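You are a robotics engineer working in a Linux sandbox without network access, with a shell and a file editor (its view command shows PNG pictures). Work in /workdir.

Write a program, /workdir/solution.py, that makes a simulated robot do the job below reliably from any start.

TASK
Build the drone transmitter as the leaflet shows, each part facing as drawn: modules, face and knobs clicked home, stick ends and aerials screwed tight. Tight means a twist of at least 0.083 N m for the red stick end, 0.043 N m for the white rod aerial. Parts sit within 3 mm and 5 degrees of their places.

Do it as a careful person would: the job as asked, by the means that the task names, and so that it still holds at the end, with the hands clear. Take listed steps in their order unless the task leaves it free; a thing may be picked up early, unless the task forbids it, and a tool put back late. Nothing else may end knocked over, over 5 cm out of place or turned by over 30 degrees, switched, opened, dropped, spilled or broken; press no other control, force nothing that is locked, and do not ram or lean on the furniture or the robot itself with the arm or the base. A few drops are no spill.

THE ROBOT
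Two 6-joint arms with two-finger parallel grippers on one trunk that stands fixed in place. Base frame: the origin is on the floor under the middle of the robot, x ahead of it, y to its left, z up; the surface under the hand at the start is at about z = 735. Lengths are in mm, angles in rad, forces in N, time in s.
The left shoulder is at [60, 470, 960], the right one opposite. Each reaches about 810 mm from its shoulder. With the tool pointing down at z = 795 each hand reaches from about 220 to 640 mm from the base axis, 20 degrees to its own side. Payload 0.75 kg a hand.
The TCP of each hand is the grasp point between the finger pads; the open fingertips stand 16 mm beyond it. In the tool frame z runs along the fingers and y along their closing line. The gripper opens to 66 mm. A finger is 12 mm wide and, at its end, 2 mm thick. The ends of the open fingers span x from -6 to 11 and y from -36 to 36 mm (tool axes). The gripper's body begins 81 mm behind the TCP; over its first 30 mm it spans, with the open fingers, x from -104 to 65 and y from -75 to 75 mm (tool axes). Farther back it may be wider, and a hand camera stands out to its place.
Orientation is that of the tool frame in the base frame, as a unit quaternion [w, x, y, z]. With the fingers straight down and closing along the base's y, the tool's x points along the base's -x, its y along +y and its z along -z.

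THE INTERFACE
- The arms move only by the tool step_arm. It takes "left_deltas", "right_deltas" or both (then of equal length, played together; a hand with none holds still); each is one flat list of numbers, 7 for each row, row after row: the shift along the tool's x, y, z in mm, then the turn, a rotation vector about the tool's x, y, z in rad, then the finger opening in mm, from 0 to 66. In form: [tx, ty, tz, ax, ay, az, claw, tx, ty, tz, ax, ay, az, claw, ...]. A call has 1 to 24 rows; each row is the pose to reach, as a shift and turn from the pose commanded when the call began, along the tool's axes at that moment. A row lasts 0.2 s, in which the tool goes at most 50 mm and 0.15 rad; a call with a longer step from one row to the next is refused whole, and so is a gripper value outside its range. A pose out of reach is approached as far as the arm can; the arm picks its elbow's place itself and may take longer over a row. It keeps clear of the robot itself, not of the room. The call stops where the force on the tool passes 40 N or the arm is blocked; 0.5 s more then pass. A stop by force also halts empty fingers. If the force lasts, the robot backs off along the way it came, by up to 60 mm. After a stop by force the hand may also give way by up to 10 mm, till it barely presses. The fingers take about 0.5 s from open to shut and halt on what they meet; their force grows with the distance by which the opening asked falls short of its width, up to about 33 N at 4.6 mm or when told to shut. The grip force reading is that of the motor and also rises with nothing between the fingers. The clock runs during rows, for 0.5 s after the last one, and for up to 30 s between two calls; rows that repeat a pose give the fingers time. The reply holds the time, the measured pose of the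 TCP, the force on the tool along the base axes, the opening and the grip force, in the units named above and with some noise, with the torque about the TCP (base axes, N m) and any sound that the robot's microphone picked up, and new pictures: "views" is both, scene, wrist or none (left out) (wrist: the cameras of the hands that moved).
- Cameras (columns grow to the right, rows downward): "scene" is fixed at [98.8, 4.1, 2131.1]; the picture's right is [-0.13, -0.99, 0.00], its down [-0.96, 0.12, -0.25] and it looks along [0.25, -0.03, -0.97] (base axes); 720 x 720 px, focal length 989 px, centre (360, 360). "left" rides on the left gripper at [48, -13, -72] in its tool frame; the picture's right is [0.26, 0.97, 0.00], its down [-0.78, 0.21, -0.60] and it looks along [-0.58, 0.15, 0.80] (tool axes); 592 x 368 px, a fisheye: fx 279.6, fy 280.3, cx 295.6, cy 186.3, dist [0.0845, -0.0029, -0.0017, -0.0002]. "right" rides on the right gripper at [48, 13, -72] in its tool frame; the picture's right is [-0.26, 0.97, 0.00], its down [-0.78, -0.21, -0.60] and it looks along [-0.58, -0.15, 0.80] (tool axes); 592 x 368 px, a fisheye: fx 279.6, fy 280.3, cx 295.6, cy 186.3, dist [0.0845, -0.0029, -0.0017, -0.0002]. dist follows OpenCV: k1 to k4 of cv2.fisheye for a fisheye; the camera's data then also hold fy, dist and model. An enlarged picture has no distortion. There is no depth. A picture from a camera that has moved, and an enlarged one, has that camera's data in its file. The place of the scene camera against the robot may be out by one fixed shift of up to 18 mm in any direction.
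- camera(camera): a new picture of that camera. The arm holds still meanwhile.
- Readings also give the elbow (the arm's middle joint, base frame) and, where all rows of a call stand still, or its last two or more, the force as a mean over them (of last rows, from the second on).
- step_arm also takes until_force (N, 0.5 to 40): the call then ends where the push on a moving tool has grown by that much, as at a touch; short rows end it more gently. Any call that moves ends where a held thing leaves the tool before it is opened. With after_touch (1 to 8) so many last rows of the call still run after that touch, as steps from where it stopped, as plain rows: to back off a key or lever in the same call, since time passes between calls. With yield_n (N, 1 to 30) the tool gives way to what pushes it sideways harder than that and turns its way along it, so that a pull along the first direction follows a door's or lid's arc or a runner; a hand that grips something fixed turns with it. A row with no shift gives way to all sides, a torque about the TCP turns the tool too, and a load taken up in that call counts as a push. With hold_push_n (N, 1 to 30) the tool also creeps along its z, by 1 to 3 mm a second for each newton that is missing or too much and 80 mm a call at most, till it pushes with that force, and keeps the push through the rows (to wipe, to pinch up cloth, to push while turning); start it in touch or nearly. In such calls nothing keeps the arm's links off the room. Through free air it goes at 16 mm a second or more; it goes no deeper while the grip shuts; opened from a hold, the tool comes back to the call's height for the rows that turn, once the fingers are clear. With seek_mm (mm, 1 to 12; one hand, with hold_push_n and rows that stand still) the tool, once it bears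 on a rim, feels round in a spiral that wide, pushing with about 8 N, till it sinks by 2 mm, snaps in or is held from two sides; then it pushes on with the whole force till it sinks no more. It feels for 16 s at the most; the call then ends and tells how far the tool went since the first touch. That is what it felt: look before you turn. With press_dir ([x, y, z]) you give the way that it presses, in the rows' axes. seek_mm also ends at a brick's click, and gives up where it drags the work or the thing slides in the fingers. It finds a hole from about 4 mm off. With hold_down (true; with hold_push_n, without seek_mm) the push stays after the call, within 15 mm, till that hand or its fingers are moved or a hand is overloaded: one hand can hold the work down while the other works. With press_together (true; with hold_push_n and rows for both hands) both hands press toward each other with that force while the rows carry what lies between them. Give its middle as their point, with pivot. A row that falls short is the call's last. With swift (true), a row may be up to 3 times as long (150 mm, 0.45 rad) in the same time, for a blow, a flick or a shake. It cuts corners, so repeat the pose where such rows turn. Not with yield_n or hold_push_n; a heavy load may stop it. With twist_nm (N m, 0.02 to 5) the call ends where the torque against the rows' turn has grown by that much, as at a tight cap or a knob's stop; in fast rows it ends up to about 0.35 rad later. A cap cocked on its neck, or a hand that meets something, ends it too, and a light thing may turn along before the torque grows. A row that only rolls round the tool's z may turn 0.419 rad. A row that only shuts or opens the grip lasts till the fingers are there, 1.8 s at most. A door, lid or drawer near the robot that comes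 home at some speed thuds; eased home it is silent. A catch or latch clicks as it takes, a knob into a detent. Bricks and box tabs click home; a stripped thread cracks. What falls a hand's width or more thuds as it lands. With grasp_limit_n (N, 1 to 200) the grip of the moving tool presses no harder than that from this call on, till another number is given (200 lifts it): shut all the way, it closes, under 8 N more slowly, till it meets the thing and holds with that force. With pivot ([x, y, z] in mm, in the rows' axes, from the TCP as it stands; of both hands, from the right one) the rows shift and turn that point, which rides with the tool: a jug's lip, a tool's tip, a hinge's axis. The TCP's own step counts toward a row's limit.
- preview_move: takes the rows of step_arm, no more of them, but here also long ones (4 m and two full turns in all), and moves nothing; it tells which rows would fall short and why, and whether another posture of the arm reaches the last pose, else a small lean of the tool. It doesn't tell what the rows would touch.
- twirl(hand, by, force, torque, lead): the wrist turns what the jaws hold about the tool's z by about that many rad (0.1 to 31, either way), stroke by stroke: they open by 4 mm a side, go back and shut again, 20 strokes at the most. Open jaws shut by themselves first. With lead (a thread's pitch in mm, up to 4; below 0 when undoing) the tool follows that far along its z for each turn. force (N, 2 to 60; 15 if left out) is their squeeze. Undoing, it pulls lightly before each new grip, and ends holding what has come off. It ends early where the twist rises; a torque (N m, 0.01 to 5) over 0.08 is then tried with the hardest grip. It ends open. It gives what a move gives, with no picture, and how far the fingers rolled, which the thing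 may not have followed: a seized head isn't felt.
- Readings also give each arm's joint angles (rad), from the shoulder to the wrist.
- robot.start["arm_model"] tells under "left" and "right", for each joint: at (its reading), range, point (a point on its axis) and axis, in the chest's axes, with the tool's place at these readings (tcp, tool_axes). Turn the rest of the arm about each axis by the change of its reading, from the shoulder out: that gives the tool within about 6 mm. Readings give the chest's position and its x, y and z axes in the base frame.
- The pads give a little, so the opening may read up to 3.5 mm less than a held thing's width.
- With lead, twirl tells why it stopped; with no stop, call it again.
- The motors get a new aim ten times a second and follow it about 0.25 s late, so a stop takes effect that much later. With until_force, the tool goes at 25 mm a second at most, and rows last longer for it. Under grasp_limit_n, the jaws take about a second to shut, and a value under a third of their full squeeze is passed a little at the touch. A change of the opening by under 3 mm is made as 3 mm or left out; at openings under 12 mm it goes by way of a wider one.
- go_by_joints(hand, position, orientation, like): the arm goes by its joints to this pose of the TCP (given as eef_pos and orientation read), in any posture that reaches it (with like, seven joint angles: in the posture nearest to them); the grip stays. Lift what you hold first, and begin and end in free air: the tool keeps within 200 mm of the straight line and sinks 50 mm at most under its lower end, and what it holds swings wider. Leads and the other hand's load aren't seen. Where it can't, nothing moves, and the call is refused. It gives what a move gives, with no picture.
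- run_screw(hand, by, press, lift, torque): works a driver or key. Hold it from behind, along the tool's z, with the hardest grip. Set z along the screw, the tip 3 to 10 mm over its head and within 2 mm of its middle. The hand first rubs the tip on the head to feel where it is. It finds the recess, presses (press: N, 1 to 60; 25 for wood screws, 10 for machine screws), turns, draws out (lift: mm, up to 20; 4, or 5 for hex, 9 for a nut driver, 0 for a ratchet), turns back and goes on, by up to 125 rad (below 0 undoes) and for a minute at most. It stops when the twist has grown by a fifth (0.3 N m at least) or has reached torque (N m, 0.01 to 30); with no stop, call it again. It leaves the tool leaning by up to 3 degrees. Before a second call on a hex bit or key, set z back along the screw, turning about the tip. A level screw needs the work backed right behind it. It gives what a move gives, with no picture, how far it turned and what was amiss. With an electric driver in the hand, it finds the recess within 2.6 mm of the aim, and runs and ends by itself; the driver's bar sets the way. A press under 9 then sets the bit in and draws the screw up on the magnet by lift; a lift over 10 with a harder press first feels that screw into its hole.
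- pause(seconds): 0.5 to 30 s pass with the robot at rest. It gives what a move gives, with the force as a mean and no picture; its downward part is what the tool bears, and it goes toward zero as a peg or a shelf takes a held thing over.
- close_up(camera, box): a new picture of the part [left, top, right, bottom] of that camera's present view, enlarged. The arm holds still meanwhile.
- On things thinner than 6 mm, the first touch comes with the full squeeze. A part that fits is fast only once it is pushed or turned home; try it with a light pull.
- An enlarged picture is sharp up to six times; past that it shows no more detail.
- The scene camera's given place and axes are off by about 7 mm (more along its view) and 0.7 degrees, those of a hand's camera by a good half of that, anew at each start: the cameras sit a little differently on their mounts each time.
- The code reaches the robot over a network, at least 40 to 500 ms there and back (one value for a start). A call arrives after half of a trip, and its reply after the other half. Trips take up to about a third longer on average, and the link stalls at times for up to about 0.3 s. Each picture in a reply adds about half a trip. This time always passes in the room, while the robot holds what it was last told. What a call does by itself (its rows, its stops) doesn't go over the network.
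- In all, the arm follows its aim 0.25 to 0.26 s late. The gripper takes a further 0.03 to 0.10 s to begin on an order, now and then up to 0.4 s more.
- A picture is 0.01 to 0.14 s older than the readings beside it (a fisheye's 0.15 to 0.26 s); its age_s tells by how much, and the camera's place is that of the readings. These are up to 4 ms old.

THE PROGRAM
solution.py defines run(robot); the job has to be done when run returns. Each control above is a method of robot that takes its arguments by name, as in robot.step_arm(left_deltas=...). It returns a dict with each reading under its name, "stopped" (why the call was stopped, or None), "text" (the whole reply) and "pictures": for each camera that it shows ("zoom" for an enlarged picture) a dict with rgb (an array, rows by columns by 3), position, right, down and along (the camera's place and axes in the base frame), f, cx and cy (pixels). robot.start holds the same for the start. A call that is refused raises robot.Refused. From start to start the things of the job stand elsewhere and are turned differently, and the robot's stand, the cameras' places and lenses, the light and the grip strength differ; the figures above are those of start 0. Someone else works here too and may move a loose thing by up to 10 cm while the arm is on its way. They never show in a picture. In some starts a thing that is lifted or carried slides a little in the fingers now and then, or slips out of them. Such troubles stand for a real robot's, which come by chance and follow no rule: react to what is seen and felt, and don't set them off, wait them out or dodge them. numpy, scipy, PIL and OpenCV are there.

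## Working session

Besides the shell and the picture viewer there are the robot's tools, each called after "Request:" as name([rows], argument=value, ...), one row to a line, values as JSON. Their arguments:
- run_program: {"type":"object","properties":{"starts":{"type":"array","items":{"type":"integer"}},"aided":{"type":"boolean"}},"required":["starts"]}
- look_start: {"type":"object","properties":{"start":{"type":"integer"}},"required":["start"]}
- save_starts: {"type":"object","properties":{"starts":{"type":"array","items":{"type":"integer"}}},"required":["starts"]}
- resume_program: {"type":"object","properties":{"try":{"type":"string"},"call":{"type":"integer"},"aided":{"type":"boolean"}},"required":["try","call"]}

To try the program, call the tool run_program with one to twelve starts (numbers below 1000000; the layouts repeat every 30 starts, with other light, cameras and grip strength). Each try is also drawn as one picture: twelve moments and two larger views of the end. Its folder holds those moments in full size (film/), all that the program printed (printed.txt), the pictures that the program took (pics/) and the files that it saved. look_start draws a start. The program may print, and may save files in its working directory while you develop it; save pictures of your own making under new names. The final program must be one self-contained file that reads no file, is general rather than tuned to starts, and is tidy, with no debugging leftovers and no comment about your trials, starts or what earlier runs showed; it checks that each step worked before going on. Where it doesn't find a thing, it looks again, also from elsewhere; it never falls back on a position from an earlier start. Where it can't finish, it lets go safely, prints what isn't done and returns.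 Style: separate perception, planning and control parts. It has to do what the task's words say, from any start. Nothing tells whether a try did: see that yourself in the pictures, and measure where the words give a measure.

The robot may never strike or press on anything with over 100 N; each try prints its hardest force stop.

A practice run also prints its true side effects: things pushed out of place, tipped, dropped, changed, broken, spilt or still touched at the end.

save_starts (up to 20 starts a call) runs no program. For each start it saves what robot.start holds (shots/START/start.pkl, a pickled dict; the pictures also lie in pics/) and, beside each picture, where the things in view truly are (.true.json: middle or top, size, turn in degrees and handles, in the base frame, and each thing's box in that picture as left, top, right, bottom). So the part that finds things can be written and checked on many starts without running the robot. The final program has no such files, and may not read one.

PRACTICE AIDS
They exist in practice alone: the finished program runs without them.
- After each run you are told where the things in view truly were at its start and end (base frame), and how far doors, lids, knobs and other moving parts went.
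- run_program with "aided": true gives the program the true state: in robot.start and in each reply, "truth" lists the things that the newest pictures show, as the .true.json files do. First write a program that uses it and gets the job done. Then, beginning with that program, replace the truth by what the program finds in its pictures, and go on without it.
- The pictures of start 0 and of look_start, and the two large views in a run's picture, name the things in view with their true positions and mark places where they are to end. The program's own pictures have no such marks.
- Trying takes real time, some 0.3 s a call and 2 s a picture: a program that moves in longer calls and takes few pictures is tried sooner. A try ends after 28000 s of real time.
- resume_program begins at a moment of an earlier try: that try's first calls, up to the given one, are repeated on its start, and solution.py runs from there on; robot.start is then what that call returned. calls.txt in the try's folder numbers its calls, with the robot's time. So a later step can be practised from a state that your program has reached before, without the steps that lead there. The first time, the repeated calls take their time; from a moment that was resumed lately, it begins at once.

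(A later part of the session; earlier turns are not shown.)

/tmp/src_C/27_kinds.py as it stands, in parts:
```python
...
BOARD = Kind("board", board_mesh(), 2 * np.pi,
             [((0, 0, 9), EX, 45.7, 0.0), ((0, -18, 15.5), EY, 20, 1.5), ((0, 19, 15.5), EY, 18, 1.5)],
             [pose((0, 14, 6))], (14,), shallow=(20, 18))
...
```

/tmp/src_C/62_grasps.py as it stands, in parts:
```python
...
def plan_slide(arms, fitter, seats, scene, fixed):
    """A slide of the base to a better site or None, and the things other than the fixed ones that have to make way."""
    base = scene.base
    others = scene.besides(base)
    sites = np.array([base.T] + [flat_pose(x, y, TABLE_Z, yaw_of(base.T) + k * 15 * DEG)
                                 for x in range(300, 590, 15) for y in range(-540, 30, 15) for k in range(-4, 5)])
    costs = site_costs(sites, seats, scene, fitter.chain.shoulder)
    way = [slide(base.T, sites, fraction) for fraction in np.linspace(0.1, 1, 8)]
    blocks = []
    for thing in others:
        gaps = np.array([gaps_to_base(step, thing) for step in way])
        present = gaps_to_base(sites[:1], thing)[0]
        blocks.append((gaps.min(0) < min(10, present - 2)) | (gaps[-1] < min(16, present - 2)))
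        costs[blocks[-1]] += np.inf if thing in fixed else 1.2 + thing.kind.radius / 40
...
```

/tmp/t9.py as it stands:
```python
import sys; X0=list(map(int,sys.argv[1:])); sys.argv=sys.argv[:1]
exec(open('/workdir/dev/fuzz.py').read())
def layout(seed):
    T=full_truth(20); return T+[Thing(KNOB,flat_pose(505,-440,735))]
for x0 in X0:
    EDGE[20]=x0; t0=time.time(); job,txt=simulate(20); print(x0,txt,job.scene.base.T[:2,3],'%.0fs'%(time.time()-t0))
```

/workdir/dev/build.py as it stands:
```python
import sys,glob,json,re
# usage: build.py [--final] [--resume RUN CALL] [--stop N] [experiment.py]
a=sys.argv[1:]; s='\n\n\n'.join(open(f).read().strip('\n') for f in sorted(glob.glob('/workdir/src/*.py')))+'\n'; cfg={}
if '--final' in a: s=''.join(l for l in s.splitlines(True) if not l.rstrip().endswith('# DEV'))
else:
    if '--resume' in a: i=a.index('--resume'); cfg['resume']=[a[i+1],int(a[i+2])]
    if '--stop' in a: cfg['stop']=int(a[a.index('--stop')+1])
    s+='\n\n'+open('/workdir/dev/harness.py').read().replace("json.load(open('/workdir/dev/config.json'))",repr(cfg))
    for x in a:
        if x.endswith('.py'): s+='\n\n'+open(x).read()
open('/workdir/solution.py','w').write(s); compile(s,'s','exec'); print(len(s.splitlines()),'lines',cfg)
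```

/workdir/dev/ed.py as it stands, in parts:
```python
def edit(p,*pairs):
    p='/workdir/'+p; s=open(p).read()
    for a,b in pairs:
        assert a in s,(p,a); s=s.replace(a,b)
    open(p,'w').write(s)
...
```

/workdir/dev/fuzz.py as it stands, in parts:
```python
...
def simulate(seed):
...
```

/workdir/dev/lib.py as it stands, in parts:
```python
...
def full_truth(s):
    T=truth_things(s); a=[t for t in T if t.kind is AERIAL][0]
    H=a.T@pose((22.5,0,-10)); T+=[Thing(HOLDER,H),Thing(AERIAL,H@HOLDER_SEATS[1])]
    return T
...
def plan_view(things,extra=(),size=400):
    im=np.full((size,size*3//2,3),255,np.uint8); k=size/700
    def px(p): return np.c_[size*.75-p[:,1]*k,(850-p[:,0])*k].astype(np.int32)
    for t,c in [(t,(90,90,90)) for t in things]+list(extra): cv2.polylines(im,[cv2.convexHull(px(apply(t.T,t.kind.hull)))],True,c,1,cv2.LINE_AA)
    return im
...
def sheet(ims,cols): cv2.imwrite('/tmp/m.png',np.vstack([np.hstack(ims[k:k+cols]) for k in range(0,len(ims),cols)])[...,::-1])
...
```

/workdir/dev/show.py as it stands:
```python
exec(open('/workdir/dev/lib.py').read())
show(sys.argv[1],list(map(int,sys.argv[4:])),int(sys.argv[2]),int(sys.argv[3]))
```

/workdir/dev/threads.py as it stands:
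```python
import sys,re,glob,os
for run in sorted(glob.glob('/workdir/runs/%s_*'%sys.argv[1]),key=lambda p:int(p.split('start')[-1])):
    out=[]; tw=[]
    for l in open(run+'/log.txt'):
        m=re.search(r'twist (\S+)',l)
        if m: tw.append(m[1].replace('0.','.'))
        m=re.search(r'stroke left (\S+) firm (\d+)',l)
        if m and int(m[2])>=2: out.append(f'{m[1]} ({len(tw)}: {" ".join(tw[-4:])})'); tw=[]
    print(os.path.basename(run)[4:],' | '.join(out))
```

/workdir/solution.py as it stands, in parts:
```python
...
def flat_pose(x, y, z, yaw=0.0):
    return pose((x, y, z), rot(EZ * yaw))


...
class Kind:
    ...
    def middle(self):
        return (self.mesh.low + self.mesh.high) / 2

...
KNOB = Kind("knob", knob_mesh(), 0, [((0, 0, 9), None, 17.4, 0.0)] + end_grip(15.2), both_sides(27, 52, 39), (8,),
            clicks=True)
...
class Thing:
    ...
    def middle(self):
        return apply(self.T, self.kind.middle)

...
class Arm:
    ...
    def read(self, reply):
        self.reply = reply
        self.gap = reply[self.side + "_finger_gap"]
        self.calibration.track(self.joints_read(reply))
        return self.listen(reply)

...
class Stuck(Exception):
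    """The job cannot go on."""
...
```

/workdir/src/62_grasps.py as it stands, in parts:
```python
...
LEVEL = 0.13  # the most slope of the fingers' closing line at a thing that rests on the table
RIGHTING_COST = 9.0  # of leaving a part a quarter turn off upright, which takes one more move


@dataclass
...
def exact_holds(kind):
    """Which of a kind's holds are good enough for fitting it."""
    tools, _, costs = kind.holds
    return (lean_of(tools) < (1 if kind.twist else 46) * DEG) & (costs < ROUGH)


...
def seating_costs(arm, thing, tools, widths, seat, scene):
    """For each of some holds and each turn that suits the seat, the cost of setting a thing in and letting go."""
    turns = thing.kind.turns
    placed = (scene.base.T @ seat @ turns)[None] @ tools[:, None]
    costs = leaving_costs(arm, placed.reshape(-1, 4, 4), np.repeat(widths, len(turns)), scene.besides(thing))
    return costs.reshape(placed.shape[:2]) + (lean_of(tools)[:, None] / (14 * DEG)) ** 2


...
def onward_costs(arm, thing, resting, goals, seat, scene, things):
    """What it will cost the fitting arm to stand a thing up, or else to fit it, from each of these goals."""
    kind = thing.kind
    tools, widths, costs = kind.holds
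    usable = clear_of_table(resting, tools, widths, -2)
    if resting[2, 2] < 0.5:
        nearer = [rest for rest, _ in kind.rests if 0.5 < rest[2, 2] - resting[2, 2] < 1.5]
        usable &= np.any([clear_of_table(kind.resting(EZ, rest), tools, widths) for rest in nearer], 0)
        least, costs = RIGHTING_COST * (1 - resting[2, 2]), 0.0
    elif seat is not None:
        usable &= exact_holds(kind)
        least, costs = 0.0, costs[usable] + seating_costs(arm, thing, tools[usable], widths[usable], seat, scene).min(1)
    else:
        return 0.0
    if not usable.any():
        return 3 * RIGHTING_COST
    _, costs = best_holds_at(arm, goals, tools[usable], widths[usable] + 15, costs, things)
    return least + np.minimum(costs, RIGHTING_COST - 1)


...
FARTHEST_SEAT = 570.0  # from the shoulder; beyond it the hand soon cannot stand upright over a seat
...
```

```bash
cd /workdir; md5sum solution.py; cat > /tmp/t5.py <<'E'
import sys; S=int(sys.argv[1]); N=int(sys.argv[2]); sys.argv=sys.argv[:1]
exec(open('/workdir/dev/fuzz.py').read())
if S==20:
    def layout(seed): return full_truth(20)+[Thing(KNOB,flat_pose(505,-440,735))]
ims=[]
def log(*a,**k):
    if a[0]=='site': print('   ',*a)
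_ph=plan_handover; _ps=plan_site
def wrap_(f):
    def g(*a):
        m=f(*a); sc=[x for x in a if isinstance(x,Scene)][0]
        if len(ims)>=N: raise Stuck('enough')
        if m: print(m.arm.side,m.thing.kind.name,m.thing.middle[:2].round(),m.goal[:2,3].round(),'%.1f'%m.cost); ims.append(plan_view(sc.things,[(Thing(m.thing.kind,m.goal),(255,0,0)),(m.thing,(0,0,255))],size=260))
        return m
    return g
plan_handover=wrap_(_ph); plan_site=wrap_(_ps)
print(simulate(S)[1][:200]); ims=(ims+[ims[0]*0+255]*12)[:(N+2)//3*3]; sheet(ims,3)
E
python3 /tmp/t5.py 20 6 | cut -c1-160 | head -30
```

```text
c1f2db8649389f36317cf012605e25f4  solution.py
    site right [ 495. -465.] cost 12.2 ['face', 'knob']
right base [605. -37.] [570. -60.] 14.4
    site right [ 495. -420.] cost 11.4 ['face', 'knob']
    site right [ 555. -120.] cost 15.0 ['stick end']
right stick end [ 463. -117.] [ 387. -145.] 10.3
    site right [ 495. -420.] cost 11.4 ['face', 'knob']
right base [580. -62.] [ 555. -120.] 13.7
    site right [ 495. -435.] cost 9.8 ['face', 'knob']
    site right [ 420. -105.] cost 27.9 ['stick end']
right stick end [ 382. -138.] [ 422. -438.] 3.6
    site right [ 495. -435.] cost 11.1 ['face', 'stick end', 'knob']
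right base [ 565. -122.] [ 420. -105.] 26.6
right base [ 430. -107.] [ 525. -135.] 14.0
    site right [ 525. -465.] cost 13.8 ['face', 'knob']
20 STUCK enough (battery) moves 6 maxd 0 Br14@0 Br14@0 Br27@0 Br14@0
```

View /tmp/m.png

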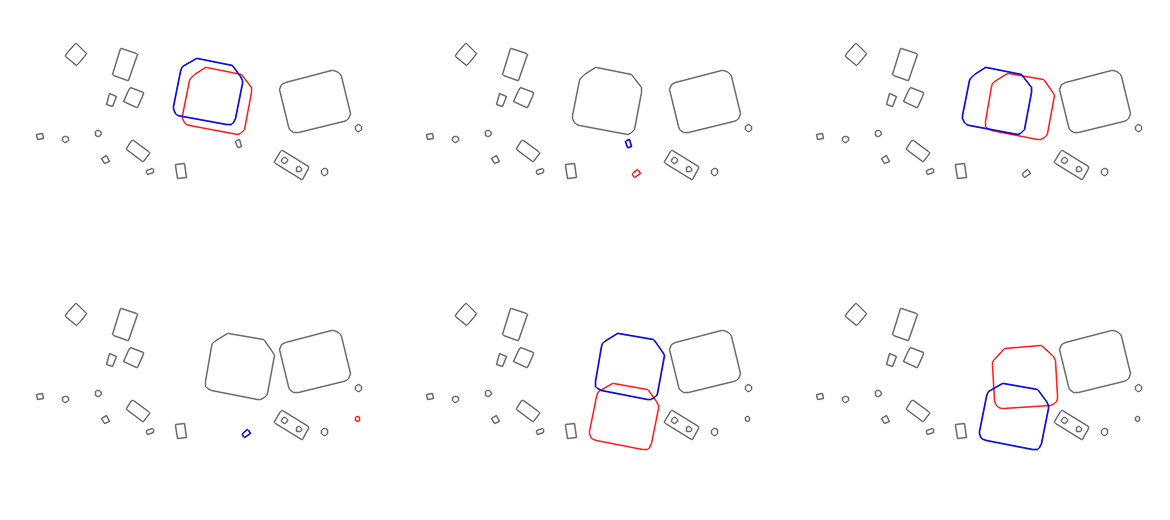

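```bash
cd /workdir; cp -r src /tmp/src_A; cp /tmp/src_C/*.py src/; diff -r src /tmp/src_C && python3 /tmp/t9.py 317 327 337 | cut -c1-250; ls runs | sed 's/.*_//' | sort -n | uniq | tr '\n' ' ' | cut -c1-1500; ls runs | tail -3; python3 dev/build.py
```

```text
317 20 ok moves 18 maxd 533 Bl20@0 board/l20 Br17@6 Br6@6 stick u/l11 [435. -90.] 16s
327 20 ok moves 19 maxd 565 Bl27@0 battery/l10 board/l24 board/r10 Br17@6 Br7@8 stick u/l11 [ 450. -105.] 18s
337 20 ok moves 20 maxd 588 Br30@0 board/l19 Br31@4 stick u/l12 aerial/r8 aerial/r8 Br20@15 Br5@15 [ 450. -105.] 19s
start0 start1 start10 start101 start103 start104 start107 start108 start109 start11 start12 start120 start122 start124 start126 start128 start13 start130 start131 start132 start135 start136 start137 start138 start14 start15 start151 start153 start155 start157 start159 start16 start163 start164 start169 start17 start18 start180 start182 start186 start19 start191 start2 start20 start21 start211 start214 start216 start22 start220 start221 start222 start223 start224 start225 start227 start228 start229 start23 start24 start240 start242 start243 start245 start247 start248 start249 start25 start256 start26 start27 start270 start272 start273 start275 start28 start29 start3 start30 start35 start4 start45 start5 start6 start60 start61 start62 start64 start65 start66 start68 start7 start70 start72 start75 start76 start79 start8 start9 start90 start91 start93 start95 start97 start99 
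051_start27
051_start28
051_start29
2890 lines {}
```

Request:
run_program(starts=[50,80,110,140])

```text
start 50: the program ran to its end; ended at 2835 s after 1884 calls; force stops 0; side effects: none; picture: runs/053_start50/film.png
truly, at the start (base frame, mm): grey transmitter base middle [605.0, -37.0, 749.0], turned -101.0 degrees; green transmitter board middle [677.0, 189.0, 743.0], turned -108.0 degrees; teal transmitter battery middle [444.0, 154.0, 747.0], turned 54.0 degrees; control stick unit middle [588.0, 165.0, 762.0], turned -24.0 degrees; orange toggle switch unit middle [420.0, 241.0, 761.0], turned -150.0 degrees; silver vibration motor middle [491.0, 261.0, 748.0], turned 30.0 degrees; control stick unit middle [703.0, 320.0, 762.0], turned -41.0 degrees; orange toggle switch unit middle [482.0, 417.0, 761.0], turned -78.0 degrees; silver vibration motor middle [475.0, 349.0, 748.0], turned -18.0 degrees; blue display module middle [390.0, 38.0, 744.0], turned -173.0 degrees; silver radio module middle [580.0, 225.0, 744.0], turned 160.0 degrees; cream transmitter face middle [576.0, -323.0, 751.0], turned -76.0 degrees; red stick end middle [463.0, -117.0, 741.0], turned -165.0 degrees; yellow-topped knob middle [387.0, -349.0, 742.0], turned 87.0 degrees; white rod aerial middle [418.0, -241.0, 793.0], turned -122.0 degrees; red stick end middle [388.0, 121.0, 741.0], turned -71.0 degrees
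truly, at the end (base frame, mm): grey transmitter base middle [514.0, -173.0, 749.0], turned 153.0 degrees; green transmitter board middle [513.0, -176.0, 749.0], turned 153.0 degrees; teal transmitter battery middle [541.0, -122.0, 753.0], turned 153.0 degrees; control stick unit middle [562.0, -195.0, 768.0], turned 153.0 degrees; orange toggle switch unit middle [546.0, -235.0, 767.0], turned -27.0 degrees; silver vibration motor middle [589.0, -151.0, 754.0], turned -99.0 degrees; control stick unit middle [469.0, -147.0, 768.0], turned 152.0 degrees; orange toggle switch unit middle [446.0, -183.0, 767.0], turned -28.0 degrees; silver vibration motor middle [489.0, -100.0, 754.0], turned 123.0 degrees; blue display module middle [521.0, -160.0, 760.0], turned 152.0 degrees; silver radio module middle [504.0, -193.0, 759.0], turned -27.0 degrees; cream transmitter face middle [519.0, -164.0, 772.0], turned 153.0 degrees; red stick end middle [562.0, -195.0, 795.0], turned 55.0 degrees; yellow-topped knob middle [519.0, -222.0, 782.0], turned -76.0 degrees; white rod aerial middle [446.0, -217.0, 803.0], turned -117.0 degrees; red stick end middle [469.0, -147.0, 795.0], turned -155.0 degrees
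built

start 80: the program ran to its end; ended at 3458 s after 1957 calls; force stops 0; side effects: none; picture: runs/053_start80/film.png
truly, at the start (base frame, mm): grey transmitter base middle [605.0, -37.0, 749.0], turned -101.0 degrees; green transmitter board middle [677.0, 189.0, 743.0], turned -108.0 degrees; teal transmitter battery middle [444.0, 154.0, 747.0], turned 54.0 degrees; control stick unit middle [588.0, 165.0, 762.0], turned -24.0 degrees; orange toggle switch unit middle [420.0, 241.0, 761.0], turned -150.0 degrees; silver vibration motor middle [491.0, 261.0, 748.0], turned 30.0 degrees; control stick unit middle [703.0, 320.0, 762.0], turned -41.0 degrees; orange toggle switch unit middle [482.0, 417.0, 761.0], turned -78.0 degrees; silver vibration motor middle [475.0, 349.0, 748.0], turned -18.0 degrees; blue display module middle [390.0, 38.0, 744.0], turned -173.0 degrees; silver radio module middle [580.0, 225.0, 744.0], turned 160.0 degrees; cream transmitter face middle [576.0, -323.0, 751.0], turned -76.0 degrees; red stick end middle [463.0, -117.0, 741.0], turned -165.0 degrees; yellow-topped knob middle [387.0, -349.0, 742.0], turned 87.0 degrees; white rod aerial middle [418.0, -241.0, 793.0], turned -122.0 degrees; red stick end middle [388.0, 121.0, 741.0], turned -71.0 degrees
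truly, at the end (base frame, mm): grey transmitter base middle [514.0, -178.0, 749.0], turned 152.0 degrees; green transmitter board middle [513.0, -181.0, 749.0], turned 152.0 degrees; teal transmitter battery middle [541.0, -127.0, 753.0], turned 152.0 degrees; control stick unit middle [561.0, -200.0, 768.0], turned 153.0 degrees; orange toggle switch unit middle [545.0, -240.0, 767.0], turned -28.0 degrees; silver vibration motor middle [589.0, -157.0, 754.0], turned -100.0 degrees; control stick unit middle [469.0, -152.0, 768.0], turned 152.0 degrees; orange toggle switch unit middle [446.0, -188.0, 767.0], turned -28.0 degrees; silver vibration motor middle [489.0, -105.0, 754.0], turned -175.0 degrees; blue display module middle [521.0, -165.0, 760.0], turned 152.0 degrees; silver radio module middle [504.0, -198.0, 759.0], turned -28.0 degrees; cream transmitter face middle [519.0, -169.0, 772.0], turned 153.0 degrees; red stick end middle [561.0, -200.0, 795.0], turned 99.0 degrees; yellow-topped knob middle [519.0, -228.0, 782.0], turned -76.0 degrees; white rod aerial middle [446.0, -222.0, 803.0], turned -113.0 degrees; red stick end middle [469.0, -152.0, 795.0], turned -138.0 degrees
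built

start 110: the program ran to its end; ended at 2519 s after 1871 calls; force stops 0; side effects: none; picture: runs/053_start110/film.png
truly, at the start (base frame, mm): grey transmitter base middle [605.0, -37.0, 749.0], turned -101.0 degrees; green transmitter board middle [677.0, 189.0, 743.0], turned -108.0 degrees; teal transmitter battery middle [444.0, 154.0, 747.0], turned 54.0 degrees; control stick unit middle [588.0, 165.0, 762.0], turned -24.0 degrees; orange toggle switch unit middle [420.0, 241.0, 761.0], turned -150.0 degrees; silver vibration motor middle [491.0, 261.0, 748.0], turned 30.0 degrees; control stick unit middle [703.0, 320.0, 762.0], turned -41.0 degrees; orange toggle switch unit middle [482.0, 417.0, 761.0], turned -78.0 degrees; silver vibration motor middle [475.0, 349.0, 748.0], turned -18.0 degrees; blue display module middle [390.0, 38.0, 744.0], turned -173.0 degrees; silver radio module middle [580.0, 225.0, 744.0], turned 160.0 degrees; cream transmitter face middle [576.0, -323.0, 751.0], turned -76.0 degrees; red stick end middle [463.0, -117.0, 741.0], turned -165.0 degrees; yellow-topped knob middle [387.0, -349.0, 742.0], turned 87.0 degrees; white rod aerial middle [418.0, -241.0, 793.0], turned -122.0 degrees; red stick end middle [388.0, 121.0, 741.0], turned -71.0 degrees
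truly, at the end (base frame, mm): grey transmitter base middle [513.0, -178.0, 749.0], turned 151.0 degrees; green transmitter board middle [512.0, -181.0, 749.0], turned 151.0 degrees; teal transmitter battery middle [542.0, -128.0, 753.0], turned 151.0 degrees; control stick unit middle [560.0, -201.0, 768.0], turned -29.0 degrees; orange toggle switch unit middle [543.0, -241.0, 767.0], turned -29.0 degrees; silver vibration motor middle [589.0, -159.0, 754.0], turned -106.0 degrees; control stick unit middle [469.0, -151.0, 768.0], turned -29.0 degrees; orange toggle switch unit middle [445.0, -186.0, 767.0], turned -29.0 degrees; silver vibration motor middle [491.0, -105.0, 754.0], turned 122.0 degrees; blue display module middle [520.0, -165.0, 760.0], turned 151.0 degrees; silver radio module middle [502.0, -198.0, 759.0], turned 151.0 degrees; cream transmitter face middle [518.0, -169.0, 772.0], turned 151.0 degrees; red stick end middle [560.0, -201.0, 795.0], turned 23.0 degrees; yellow-topped knob middle [517.0, -228.0, 782.0], turned -77.0 degrees; white rod aerial middle [444.0, -221.0, 803.0], turned -120.0 degrees; red stick end middle [469.0, -151.0, 795.0], turned -141.0 degrees
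built

start 140: the program ran to its end; ended at 2779 s after 1893 calls; force stops 0; side effects: none; picture: runs/053_start140/film.png
truly, at the start (base frame, mm): grey transmitter base middle [605.0, -37.0, 749.0], turned -101.0 degrees; green transmitter board middle [677.0, 189.0, 743.0], turned -108.0 degrees; teal transmitter battery middle [444.0, 154.0, 747.0], turned 54.0 degrees; control stick unit middle [588.0, 165.0, 762.0], turned -24.0 degrees; orange toggle switch unit middle [420.0, 241.0, 761.0], turned -150.0 degrees; silver vibration motor middle [491.0, 261.0, 748.0], turned 30.0 degrees; control stick unit middle [703.0, 320.0, 762.0], turned -41.0 degrees; orange toggle switch unit middle [482.0, 417.0, 761.0], turned -78.0 degrees; silver vibration motor middle [475.0, 349.0, 748.0], turned -18.0 degrees; blue display module middle [390.0, 38.0, 744.0], turned -173.0 degrees; silver radio module middle [580.0, 225.0, 744.0], turned 160.0 degrees; cream transmitter face middle [576.0, -323.0, 751.0], turned -76.0 degrees; red stick end middle [463.0, -117.0, 741.0], turned -165.0 degrees; yellow-topped knob middle [387.0, -349.0, 742.0], turned 87.0 degrees; white rod aerial middle [418.0, -241.0, 793.0], turned -122.0 degrees; red stick end middle [388.0, 121.0, 741.0], turned -71.0 degrees
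truly, at the end (base frame, mm): grey transmitter base middle [516.0, -172.0, 749.0], turned 154.0 degrees; green transmitter board middle [514.0, -175.0, 749.0], turned 154.0 degrees; teal transmitter battery middle [541.0, -120.0, 753.0], turned 154.0 degrees; control stick unit middle [563.0, -192.0, 768.0], turned -26.0 degrees; orange toggle switch unit middle [549.0, -232.0, 767.0], turned -26.0 degrees; silver vibration motor middle [590.0, -148.0, 754.0], turned -99.0 degrees; control stick unit middle [470.0, -147.0, 768.0], turned 154.0 degrees; orange toggle switch unit middle [448.0, -183.0, 767.0], turned -26.0 degrees; blue display module middle [522.0, -158.0, 760.0], turned 154.0 degrees; silver radio module middle [506.0, -192.0, 759.0], turned -26.0 degrees; cream transmitter face middle [520.0, -162.0, 772.0], turned 154.0 degrees; red stick end middle [563.0, -192.0, 795.0], turned 71.0 degrees; yellow-topped knob middle [522.0, -221.0, 782.0], turned -74.0 degrees; white rod aerial middle [449.0, -217.0, 803.0], turned -117.0 degrees; red stick end middle [470.0, -147.0, 795.0], turned 132.0 degrees; yellow-topped knob middle [473.0, -197.0, 782.0], turned 7.0 degrees
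built
```

```bash
cd /workdir; python3 dev/sum.py 053 | cut -c1-260 | head -30; for s in 50 80 110 140; do echo == $s; W=150 dev/lg 053_start$s 0 | grep -E "drag|SETBACK|take \w+ base|site" | cut -c1-130 | head -24; done
```

```text
053_start50 (17) 350:board is not where it was; END 1884 calls, t 2835 cpu 68
053_start80 (17) 634:motor is not where it was; 1727:WIGGLE; END 1957 calls, t 3458 cpu 68
053_start110 (17) 542:motor is not where it was; END 1871 calls, t 2519 cpu 68
053_start140 (17) END 1893 calls, t 2779 cpu 67
== 50
71 site right [495.0 -480.0] cost 12.4 ['face']
71 site left [420.0 -105.0] cost 34.9 ['stick end', 'knob']
110 site right [495.0 -480.0] cost 13.9 ['knob', 'face']
110 site left [420.0 -105.0] cost 33.4 ['stick end']
146 site right [495.0 -480.0] cost 15.2 ['stick end', 'knob', 'face']
148 take left base [610.1 -36.9 748.4] lean 30 cost 1.9
159 drag [598.9 -34.7 735.7] [420.0 -105.0 735.0]
350 SETBACK the board is not where it was
739 take right base [431.6 -105.0 752.3] lean 0 cost 0.3
751 drag [421.2 -105.6 734.6] [405.0 -105.0 735.0]
1565 take right base [419.0 -103.1 769.6] lean 0 cost 3.9
1586 drag [408.1 -103.7 735.0] [450.0 -90.0 735.0]
1597 take right base [449.1 -98.5 769.9] lean 0 cost 1.1
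1616 drag [442.2 -90.1 734.7] [540.0 -165.0 735.0]
== 80
71 site right [495.0 -480.0] cost 12.4 ['face']
71 site left [420.0 -105.0] cost 34.8 ['stick end', 'knob']
111 site right [495.0 -480.0] cost 13.8 ['knob', 'face']
111 site left [420.0 -105.0] cost 33.4 ['stick end']
152 site right [495.0 -480.0] cost 15.2 ['stick end', 'knob', 'face']
154 take left base [610.1 -36.8 748.6] lean 30 cost 1.9
169 drag [599.3 -34.7 735.5] [420.0 -105.0 735.0]
634 SETBACK the motor is not where it was
722 take right base [430.5 -103.3 751.8] lean 0 cost 0.3
734 drag [420.3 -103.6 734.7] [405.0 -105.0 735.0]
1636 take right base [415.8 -104.6 769.2] lean 0 cost 3.0
1651 drag [405.0 -105.1 735.2] [450.0 -90.0 735.0]
1662 take right base [448.2 -97.4 769.2] lean 0 cost 1.0
1679 drag [442.2 -88.6 735.0] [540.0 -165.0 735.0]
== 110
71 site right [495.0 -480.0] cost 12.4 ['face']
71 site left [420.0 -105.0] cost 34.8 ['stick end', 'knob']
109 site right [495.0 -480.0] cost 13.8 ['knob', 'face']
109 site left [420.0 -105.0] cost 33.4 ['stick end']
146 site right [495.0 -480.0] cost 15.2 ['stick end', 'knob', 'face']
148 take left base [610.0 -36.9 748.3] lean 30 cost 1.9
163 drag [599.2 -34.8 735.6] [420.0 -105.0 735.0]
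542 SETBACK the motor is not where it was
709 take right base [430.6 -105.2 752.1] lean 0 cost 0.3
720 drag [420.2 -105.8 734.9] [405.0 -105.0 735.0]
1558 take right base [418.3 -103.7 769.8] lean 0 cost 3.6
1578 drag [406.7 -102.9 735.3] [450.0 -90.0 735.0]
1589 take right base [447.0 -95.1 769.3] lean 0 cost 1.1
1608 drag [440.9 -86.1 735.2] [540.0 -165.0 735.0]
== 140
71 site right [495.0 -480.0] cost 12.4 ['face']
71 site left [420.0 -105.0] cost 34.9 ['stick end', 'knob']
115 site right [495.0 -480.0] cost 13.8 ['knob', 'face']
115 site left [420.0 -105.0] cost 33.5 ['stick end']
153 site right [495.0 -480.0] cost 15.2 ['stick end', 'knob', 'face']
155 take left base [610.0 -36.8 748.5] lean 30 cost 1.9
168 drag [599.1 -34.9 735.6] [420.0 -105.0 735.0]
714 take right base [431.0 -101.8 752.1] lean 0 cost 0.3
723 drag [420.7 -102.2 734.7] [405.0 -105.0 735.0]
1575 take right base [419.5 -101.9 769.3] lean 0 cost 4.4
1590 drag [408.4 -102.8 735.5] [450.0 -90.0 735.0]
1601 take right base [449.1 -95.7 769.2] lean 0 cost 1.2
1622 drag [442.5 -86.9 734.8] [540.0 -165.0 735.0]
```

View /workdir/runs/053_start140/film.png

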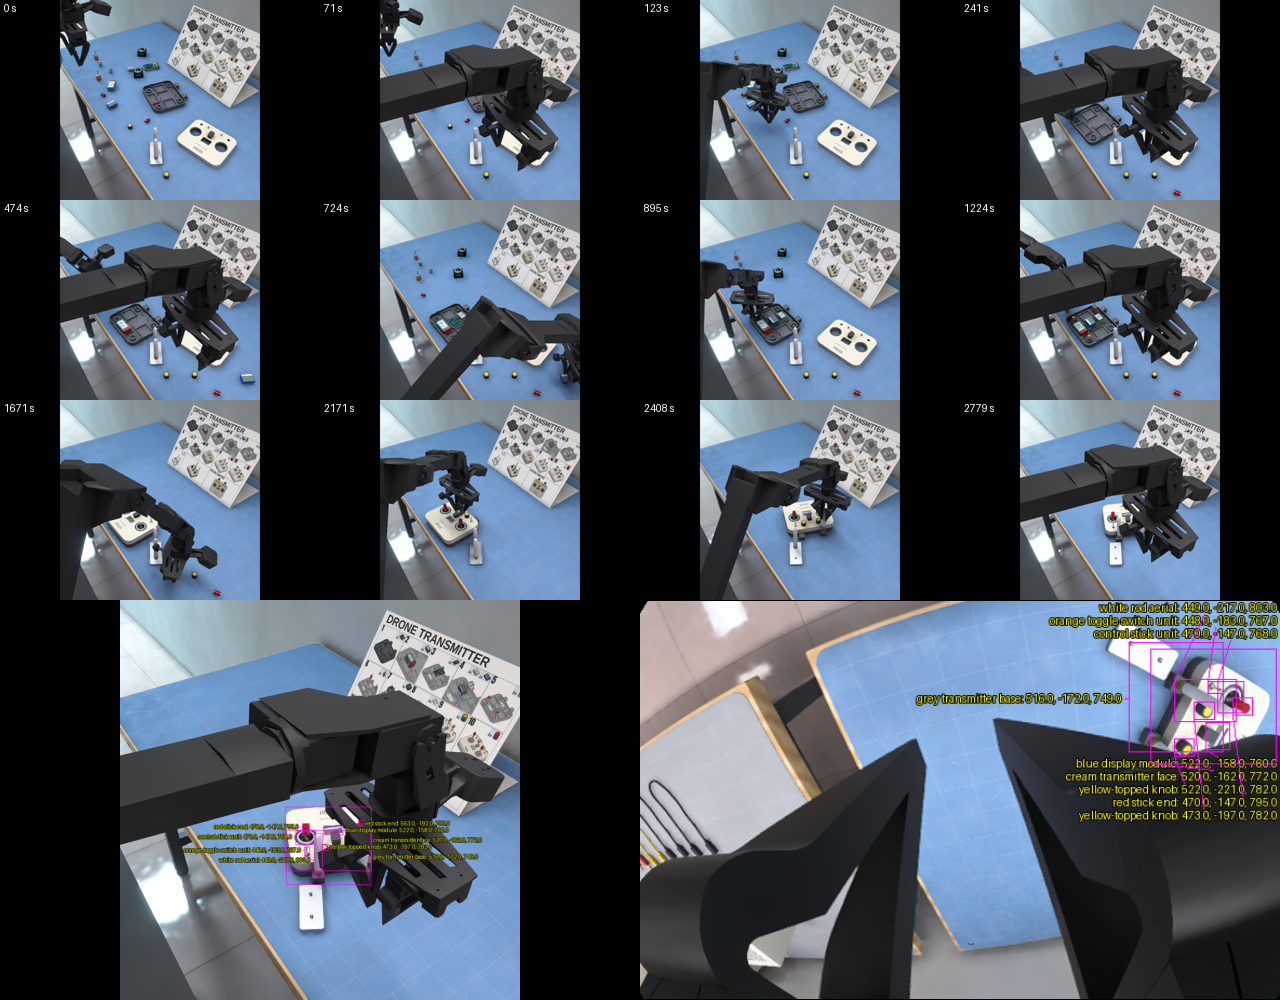

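```bash
cd /workdir; W=150 dev/lg 053_start140 0 | grep -E "take|leave|insert" | cut -c1-95 | head -75; for s in 50 80 110 140; do python3 dev/threads.py 053_start$s 2>&1 | cut -c1-200 | head -6; done; c=$(W=150 dev/lg 053_start140 0 | grep "insert stick unit" | head -1 | cut -d' ' -f1); c2=$(W=150 dev/lg 053_start140 0 | grep "take right base" | head -1 | cut -d' ' -f1); python3 dev/show.py 053_start140 2 560 $((c2+4)) $((c+5))
```

```text
73 take right knob [398.4 -106.9 742.2] lean 0 cost 0.0
91 leave knob [462.5 -397.5 735.0] 1.00
115 take right stick end [468.5 -116.8 740.8] lean 0 cost 0.0
129 leave stick end [478.0 -469.7 741.1] 0.00
155 take left base [610.0 -36.8 748.5] lean 30 cost 1.9
181 take right display module [395.0 38.2 743.0] lean 20 cost 0.9
197 leave display module [582.5 -497.5 735.0] 1.00
223 take left battery [449.5 153.3 746.9] lean 0 cost 0.1
238 leave battery [382.5 22.5 735.0] 1.00
260 take right battery [384.6 20.5 746.9] lean 10 cost 1.7
276 insert battery [0.0 -47.0 6.0]
302 take left board [682.6 188.6 742.4] lean 30 cost 5.5
322 leave board [382.5 42.5 735.0] 1.00
348 take right board [389.4 43.7 742.4] lean 10 cost 2.5
366 insert board [0.0 14.0 6.0]
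400 take left radio module [585.1 224.4 743.6] lean 20 cost 0.7
417 leave radio module [362.5 22.5 735.0] 1.00
441 take right radio module [362.0 18.4 744.4] lean 10 cost 0.4
457 insert radio module [0.0 33.0 15.9]
493 take right display module [586.2 -498.3 743.8] lean 0 cost 0.0
507 insert display module [0.0 -4.0 15.9]
548 take left motor [495.8 260.9 748.1] lean 0 cost 0.0
563 leave motor [362.5 22.5 735.0] 1.00
587 take right motor [363.8 21.5 748.3] lean 10 cost 0.1
599 insert motor [-56.0 -43.0 6.0]
634 take left motor [479.9 348.2 747.4] lean 0 cost 0.0
646 leave motor [362.5 22.5 735.0] 1.00
673 take right motor [362.6 22.6 748.2] lean 10 cost 0.1
687 insert motor [56.0 -43.0 6.0]
714 take right base [431.0 -101.8 752.1] lean 0 cost 0.3
737 take left toggle switch [424.5 240.6 761.7] lean 0 cost 0.0
750 leave toggle switch [362.5 22.5 735.0] 1.00
776 take right toggle switch [362.6 21.2 761.5] lean 10 cost 0.4
788 insert toggle switch [-56.0 51.0 6.0]
818 take left toggle switch [486.6 417.0 760.8] lean 0 cost 0.0
831 leave toggle switch [362.5 22.5 735.0] 1.00
865 take right toggle switch [363.3 24.0 762.2] lean 10 cost 1.0
879 insert toggle switch [56.0 51.0 6.0]
908 take left stick unit [594.2 165.2 762.0] lean 20 cost 0.3
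920 leave stick unit [382.5 22.5 735.0] 1.00
949 take right stick unit [382.7 21.3 763.1] lean 10 cost 1.0
964 insert stick unit [-52.0 8.0 6.0]
995 take left stick unit [708.2 320.1 762.8] lean 30 cost 1.4
1011 leave stick unit [382.5 22.5 735.0] 1.00
1040 take right stick unit [383.0 23.4 763.0] lean 10 cost 1.1
1057 insert stick unit [52.0 8.0 6.0]
1089 take right face [581.0 -323.4 751.6] lean 0 cost 0.8
1101 insert face [0.0 0.0 20.0]
1143 take right knob [392.4 -349.0 741.7] lean 10 cost 1.9
1157 insert knob [-27.0 52.0 39.0]
1185 take right knob [464.5 -397.2 741.3] lean 0 cost 0.0
1200 insert knob [27.0 52.0 39.0]
1230 take right stick end [481.3 -478.3 740.8] lean 40 cost 1.4
1245 leave stick end [502.5 -477.5 735.0] 1.00
1269 take right stick end [502.7 -478.2 743.7] lean 0 cost 0.0
1284 insert stick end [-52.0 8.0 50.6]
1369 take right stick end [392.9 121.6 740.0] lean 40 cost 8.2
1386 leave stick end [522.5 -426.5 741.1] 0.00
1409 take right stick end [526.9 -416.6 739.8] lean 40 cost 1.9
1424 leave stick end [542.5 -417.5 735.0] 1.00
1445 take right stick end [544.0 -416.0 742.6] lean 0 cost 0.0
1459 insert stick end [52.0 8.0 50.6]
1575 take right base [419.5 -101.9 769.3] lean 0 cost 4.4
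1601 take right base [449.1 -95.7 769.2] lean 0 cost 1.2
1633 take right aerial [400.1 -279.5 793.2] lean 0 cost 0.0
1652 insert aerial [-40.0 81.0 20.0]
1765 take right aerial [423.7 -241.2 793.3] lean 0 cost 0.0
1782 insert aerial [40.0 81.0 20.0]
```

View /tmp/m.png

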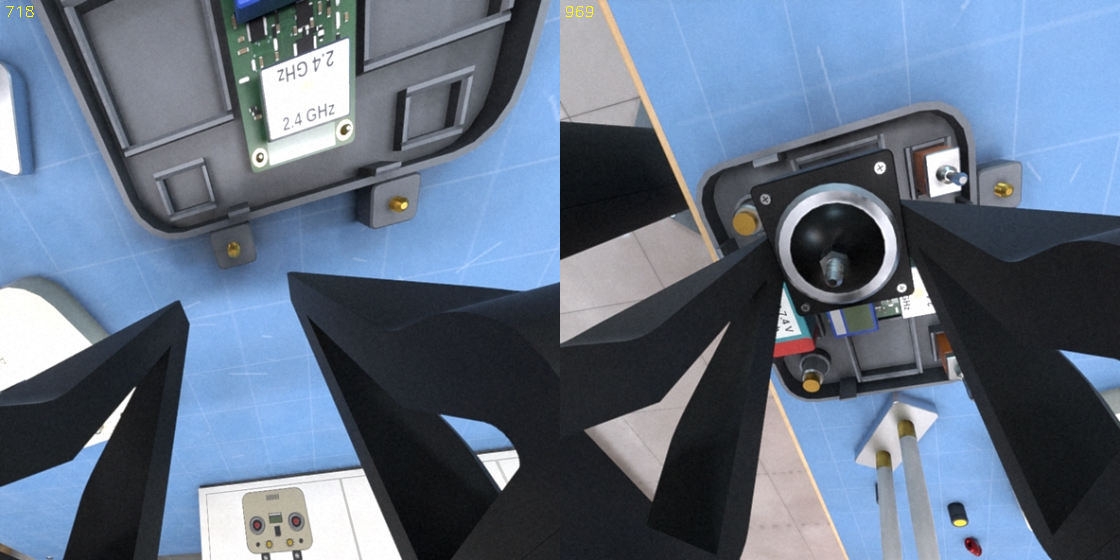

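```bash
cd /workdir; head -30 dev/threads.py | cut -c1-220; python3 dev/threads.py 053 2>&1 | cut -c1-220 | head -24
```

```text
import sys,re,glob,os
for run in sorted(glob.glob('/workdir/runs/%s_*'%sys.argv[1]),key=lambda p:int(p.split('start')[-1])):
    out=[]; tw=[]
    for l in open(run+'/log.txt'):
        m=re.search(r'twist (\S+)',l)
        if m: tw.append(m[1].replace('0.','.'))
        m=re.search(r'stroke left (\S+) firm (\d+)',l)
        if m and int(m[2])>=2: out.append(f'{m[1]} ({len(tw)}: {" ".join(tw[-4:])})'); tw=[]
    print(os.path.basename(run)[4:],' | '.join(out))
start50 -0.29 (5: .11 .17 .21 .18) | 0.01 (3: .13 .25 .16) | -0.19 (4: .06 .09 .11 .10) | -0.37 (6: .08 .09 .10 .12)
start80 -0.35 (6: .05 .04 .16 .23) | -0.88 (6: .04 .03 .16 .27) | -0.53 (12: .11 .02 .10 .16) | -1.06 (6: .05 .04 .06 .14) | -0.37 (6: .08 .12 .09 .15) | -0.10 (3: .09 .09 .11)
start110 0.16 (3: .20 .19 .27) | -0.57 (12: .07 -.03 .01 .11) | -0.19 (4: .09 .08 .15 .12) | -0.27 (5: .08 .12 .13 .12)
start140 0.16 (3: .18 .19 .27) | -0.37 (6: .10 .03 .11 .14) | -0.62 (3: .14 .21 .24) | -0.28 (5: .13 .13 .08 .11) | -0.37 (6: .07 .04 .12 .17)
```

```bash
cd /workdir; cat > /tmp/t6.py <<'E'
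import sys; S=int(sys.argv[1]); sys.argv=sys.argv[:1]
exec(open('/workdir/dev/fuzz.py').read())
if S==20:
    def layout(seed): return full_truth(20)+[Thing(KNOB,flat_pose(398,-107,735))]
MOST_MOVES=5
_pf2=plan_ferry
def plan_ferry(arms,fitter,thing,scene,keep_free=(),seat=None,ignored=()):
    m=_pf2(arms,fitter,thing,scene,keep_free,seat,ignored)
    if m and thing.kind is BOARD: print('ideal' if ignored else 'real ',m.arm.side,thing.middle[:2].round(),m.goal[:2,3].round(),'%.1f'%m.cost,'hold %.1f'%m.hold.costs)
    return m
print(simulate(S)[1][:200])
E
python3 /tmp/t6.py 67 | head; python3 /tmp/t6.py 20 | head
```

```text
real  left [411. 208.] [422. 182.] 18.2 hold 0.1
ideal left [411. 208.] [402.  82.] 15.6 hold 0.1
real  left [422. 182.] [422. 182.] 18.0 hold 0.0
ideal left [422. 182.] [402.  62.] 15.4 hold 0.2
real  left [422. 182.] [422. 182.] 18.0 hold 0.0
ideal left [422. 182.] [402.  62.] 15.7 hold 0.0
real  left [422. 182.] [422. 182.] 18.0 hold 0.0
ideal left [422. 182.] [402.  62.] 15.6 hold 0.0
real  left [422. 182.] [422. 182.] 18.0 hold 0.0
ideal left [422. 182.] [402.  62.] 15.6 hold 0.0
20 STUCK one step takes too many moves (battery) moves 5 maxd 0 Bl27@0 battery/l10
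```

```bash
cd /workdir; sed -n 280,411p src/75_worker.py; c=$(W=150 dev/lg 053_start110 0 | grep "insert stick end" | tail -1 | cut -d' ' -f1); W=150 dev/lg 053_start110 3 $c $((c+110)) | grep -E "twist|stroke|tighten" | cut -c1-120 | head -40
```

```text
        self.locate(base, 3.0)
        self.clicked = False
        for gate in kind.gates:
            self.straight(tool(gate + 5), 0.5)
            self.look()
            self.align(seat, gate + 3)
        for _ in range(3):
            if enters():
                break
            log('  WIGGLE')  # DEV
            self.wiggle()
            if enters():
                break
            log('  AGAIN')  # DEV
            self.straight(tool(gate + 5))
            self.look()
            self.align(seat, gate + 3)
        else:
            self.failures.append(self.taken_from @ inverse(self.grasp))
            raise Setback(f"the {kind.name} does not go in")
        if kind.clicks and not (self.clicked or self.slipped):
            self.press(tool(0), self.foot, 22, np.inf, lambda: self.clicked)
        self.unturned = kind.thread
        if kind.thread and not self.slipped:
            self.stroke(kind)
        self.let_go()
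        self.withdraw()

    def secure(self, thing, seat):
        """Makes sure that a part which was set into a seat sits there and, if it is to, has clicked home."""
        kind = thing.kind
        for pushes in itertools.count():
            if not self.sits(thing, seat):
                self.hover(seat, kind.mesh.high[2] + 60, FULL_GAP)
                if not self.sits(thing, seat):
                    raise Setback(f"the {kind.name} does not sit in its place")
            if self.clicked or not kind.clicks:
                break
            if pushes == 2:
                raise Setback(f"the {kind.name} does not click home")
            self.push_home(kind, seat)
        self.scene.join_to_base(thing, seat)

    def sits(self, thing, seat):
        """Measures where a part is that should be in a seat, or at the top of its thread; True if it is there."""
        base, kind = self.scene.base, thing.kind
        seat = shifted(seat, EZ * self.unturned * THREAD_LEAD)
        thing.T = base.T @ seat
        self.look()
        view = self.look(apply(thing.T, kind.hull), 50)
        self.measure(base, view, 1.5)
        prior = within(base.T @ seat, [1, 1, 2.5], [0.02, 0.02, 0.02 * bool(kind.period)])
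        found = wary_fit(view, kind.mesh, prior, [base.mesh])
        thing.T, miss = found.T, difference(found.T, prior.T)
        keep('inspect', view, kind, prior, found, [base.mesh])  # DEV
        log('inspect', kind.name, 'support 0 %.2f' % found.support, miss, 'clicked', self.clicked)  # DEV
        astray = norm(miss[:2]) > 2.5 or miss[2] > 5 or norm(miss[3:]) > 4.5 * DEG
        return self.clicked or (found.support > 0.25 and (kind.thread > 0 or not astray))

    def hover(self, spot, height, opening):
        """Brings the upright hand over a spot in the base's frame; returns the tool's pose with its tips there."""
        base = self.scene.base
        upright = np.array([flat_pose(0, 0, FINGERTIP, k * 15 * DEG) @ pose(rotation=TOOL_DOWN) for k in range(24)])
        tools = base.T @ spot @ upright
        costs = strain(self, tools) + crowding(hand_at(tools, np.full(24, opening)), self.scene.besides(base))
        tool = spot @ upright[costs.argmin()]
        self.opening = opening
        self.travel(backed(base.T @ tool, height))
        self.look()
        self.locate(base, 3.0)
        return tool

    def push_home(self, kind, seat):
        """Presses a part with the fingertips until it clicks."""
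        base, tips = self.scene.base, np.array([3.2, 0, FINGERTIP])
        log('push home', kind.name)  # DEV
        tool = self.hover(seat @ pose((*kind.grips[0][0][:2], kind.mesh.high[2])), 45, 8) @ pose(-tips * EX)
        self.straight(backed(base.T @ tool, 8))
        self.look()
        self.locate(base, 1.5)
        self.settle(backed(base.T @ tool, 6), across=1.0, turn=1.5 * DEG, yaw=10 * DEG)
        self.press(base.T @ tool, tips, 28, 4, lambda: self.clicked)
        self.relax()
        self.withdraw()

    def stroke(self, kind):
        """Turns the gripped part down its thread: as far as the wrist goes, but only in small steps near the end.

        Returns how many of these steps met more than the twist that the part needs.
        """
        spin, firm = self.q[5], 0
        if self.unturned > LAST_STROKE:
            self.roll(min(spin + self.unturned - 0.15, SPIN_LIMIT), 5)
        else:
            for angle in np.linspace(0, LAST_STROKE, 7)[1:]:
                self.roll(spin + angle, 5)
                firm += self.twist > kind.twist + TWIST_MARGIN
                log('  twist %.2f' % self.twist, level=1)  # DEV
                if firm == FIRM_READINGS:
                    break
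        self.unturned -= self.q[5] - spin
        return firm

    def tighten(self, kind, seat):
        """Screws a part down its thread, with a new grip for each stroke; True once it withstands its twist."""
        base, ((_, _, height), _, width, _) = self.scene.base, kind.grips[0]
        spot = seat @ pose(EZ * (height + PINCH[2] - FINGERTIP))

        def tool():
            upright = base.T @ spot @ pose(EZ * (FINGERTIP + max(self.unturned, 0) * THREAD_LEAD), TOOL_DOWN)
            spun = upright @ flat_pose(0, 0, 0, self.q[5] - self.calibration.joints(upright)[5])
            return spun @ pose(-PINCH * EX * (self.unturned <= LAST_STROKE))  # the last strokes need the pads' middle

        self.hover(spot, kind.mesh.high[2] - height + 30, width + 14)
        self.straight(backed(tool(), 3))
        firm = 0
        for _ in range(20):
            self.roll(-SPIN_LIMIT if self.unturned > LAST_STROKE else min(self.q[5], SPIN_LIMIT - 1))
            self.look()
            self.locate(base, 2.0)
            self.settle(tool(), PINCH * EZ, across=0.7, upright=1.2, turn=1.2 * DEG, yaw=np.inf)
            self.grip(0, grasp_limit_n=kind.squeeze)
            gripped = self.gap > width - 3
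            if gripped:
                firm += self.stroke(kind)
            log('  stroke left %.2f firm %d' % (self.unturned, firm), 'gap', self.gap, self.miss(tool(), PINCH * EZ)[:3])  # DEV
            self.relax()
            self.grip(width + 9)
            if firm >= FIRM_READINGS or not gripped:
                break
        self.withdraw()
        return firm >= FIRM_READINGS
1502   stroke left 16.66 firm 0 gap 11.40 [0.9 -0.0 -0.3]
1510   stroke left 11.27 firm 0 gap 11.20 [1.0 -0.1 -0.5]
1520   stroke left 5.88 firm 0 gap 11.40 [0.6 -0.3 -1.2]
1528   stroke left 0.50 firm 0 gap 11.70 [-0.3 -1.8 0.0]
1536   twist 0.01
1537   twist 0.04
1538   twist 0.06
1539   twist 0.09
1540   twist 0.13
1541   twist 0.10
1541   stroke left -0.04 firm 1 gap 11.20 [-0.4 -0.4 -0.1]
1549   twist 0.19
1550   twist 0.14
1551   twist 0.07
1552   twist -0.03
1553   twist 0.01
1554   twist 0.11
1554   stroke left -0.57 firm 3 gap 11.40 [-0.1 -0.5 -0.3]
```

```bash
cd /workdir; python3 - <<'E'
exec(open('dev/ed.py').read())
edit('src/62_grasps.py',
('''    """What it will cost the fitting arm to stand a thing up, or else to fit it, from each of these goals."""
''','''    """What it will cost the fitting arm to stand a thing up, to fit it or to fetch it nearer, from each goal."""
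'''),
('''        usable &= exact_holds(kind)
        least, costs = 0.0, costs[usable] + seating_costs(arm, thing, tools[usable], widths[usable], seat, scene).min(1)
''','''        exact, seating = usable & exact_holds(kind), np.full(len(tools), np.inf)
        seating[exact] = seating_costs(arm, thing, tools[exact], widths[exact], seat, scene).min(1)
        least, costs = 0.0, (costs + np.minimum(seating, RIGHTING_COST))[usable]
'''),
('''    return least + np.minimum(costs, RIGHTING_COST - 1)
''','''    return least + np.minimum(costs, RIGHTING_COST - 1) + OUT_OF_REACH * np.isinf(costs)
'''),
('''RIGHTING_COST = 9.0  # of leaving a part a quarter turn off upright, which takes one more move
''','''RIGHTING_COST = 9.0  # of leaving a part a quarter turn off upright, which takes one more move
OUT_OF_REACH = 4.0  # the further cost of leaving a part where the fitting arm cannot take it
'''))
E
(timeout 560 python3 dev/fuzz.py - 20 50 60 67 68 70 76 80 86 > /tmp/s1a.txt 2>&1 &  timeout 560 python3 dev/fuzz.py - 87 110 143 157 160 161 170 173 177 > /tmp/s1b.txt 2>&1; wait); cat /tmp/s1a.txt /tmp/s1b.txt | cut -c1-220
```

```text
20 ok moves 16 maxd 567 Br11@0 board/l10 15s
50 ok moves 18 maxd 555 Bl37@0 board/r16 radio m/l10 Br29@6 Br10@6 stick u/l14 stick u/l14 24s
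60 ok moves 15 maxd 565 Br10@0 15s
67 ok moves 20 maxd 588 Br31@0 battery/l12 board/l19 board/r14 stick u/l14 stick u/l13 aerial/r0 Br29@15 Br6@15 19s
68 ok moves 14 maxd 564 Br11@0 16s
70 ok moves 13 maxd 564 Br10@0 board/l10 9s
76 ok moves 15 maxd 571 Br11@0 17s
80 ok moves 13 maxd 569 Br12@0 13s
86 ok moves 16 maxd 567 Br11@0 15s
87 ok moves 17 maxd 587 Br22@0 board/l12 16s
110 ok moves 14 maxd 571 Br17@0 15s
143 ok moves 17 maxd 578 Bl51@0 board/l15 motor/l19 fit motor 9 Bl49@6 Bl14@6 stick u/l11 stick u/l14 17s
157 ok moves 18 maxd 550 Br34@0 battery/l18 fit battery 6 Br32@4 Br27@6 Br8@6 stick u/l11 stick u/l10 17s
160 ok moves 13 maxd 562 Br10@0 board/l10 14s
161 ok moves 14 maxd 570 Br13@0 13s
170 ok moves 18 maxd 568 Br13@0 23s
173 ok moves 18 maxd 624 Bl59@0 Br62@8 face/r18 Br4@8 fit face 10 20s
177 ok moves 18 maxd 566 Br28@0 board/l14 display/l13 Br35@4 Br29@4 Br11@5 stick u/l13 16s
```

```bash
cd /workdir; sed -i 's/for x in range(300, 590, 15) for y in range(-540, 30, 15) for k in range(-4, 5)/for x in range(300, 560, 15) for y in range(-360, 30, 15) for k in range(-4, 5)/' src/62_grasps.py; grep -n "range(300" src/62_grasps.py; python3 dev/build.py; cp -r src /tmp/src_ctx14a; (nohup nice -n 15 python3 dev/fuzz.py 0 135 > /tmp/f14a.txt 2>&1 &); (nohup nice -n 15 python3 dev/fuzz.py 135 270 > /tmp/f14b.txt 2>&1 &); sleep 5
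```

```text
272:                                 for x in range(300, 560, 15) for y in range(-360, 30, 15) for k in range(-4, 5)])
2892 lines {}
```

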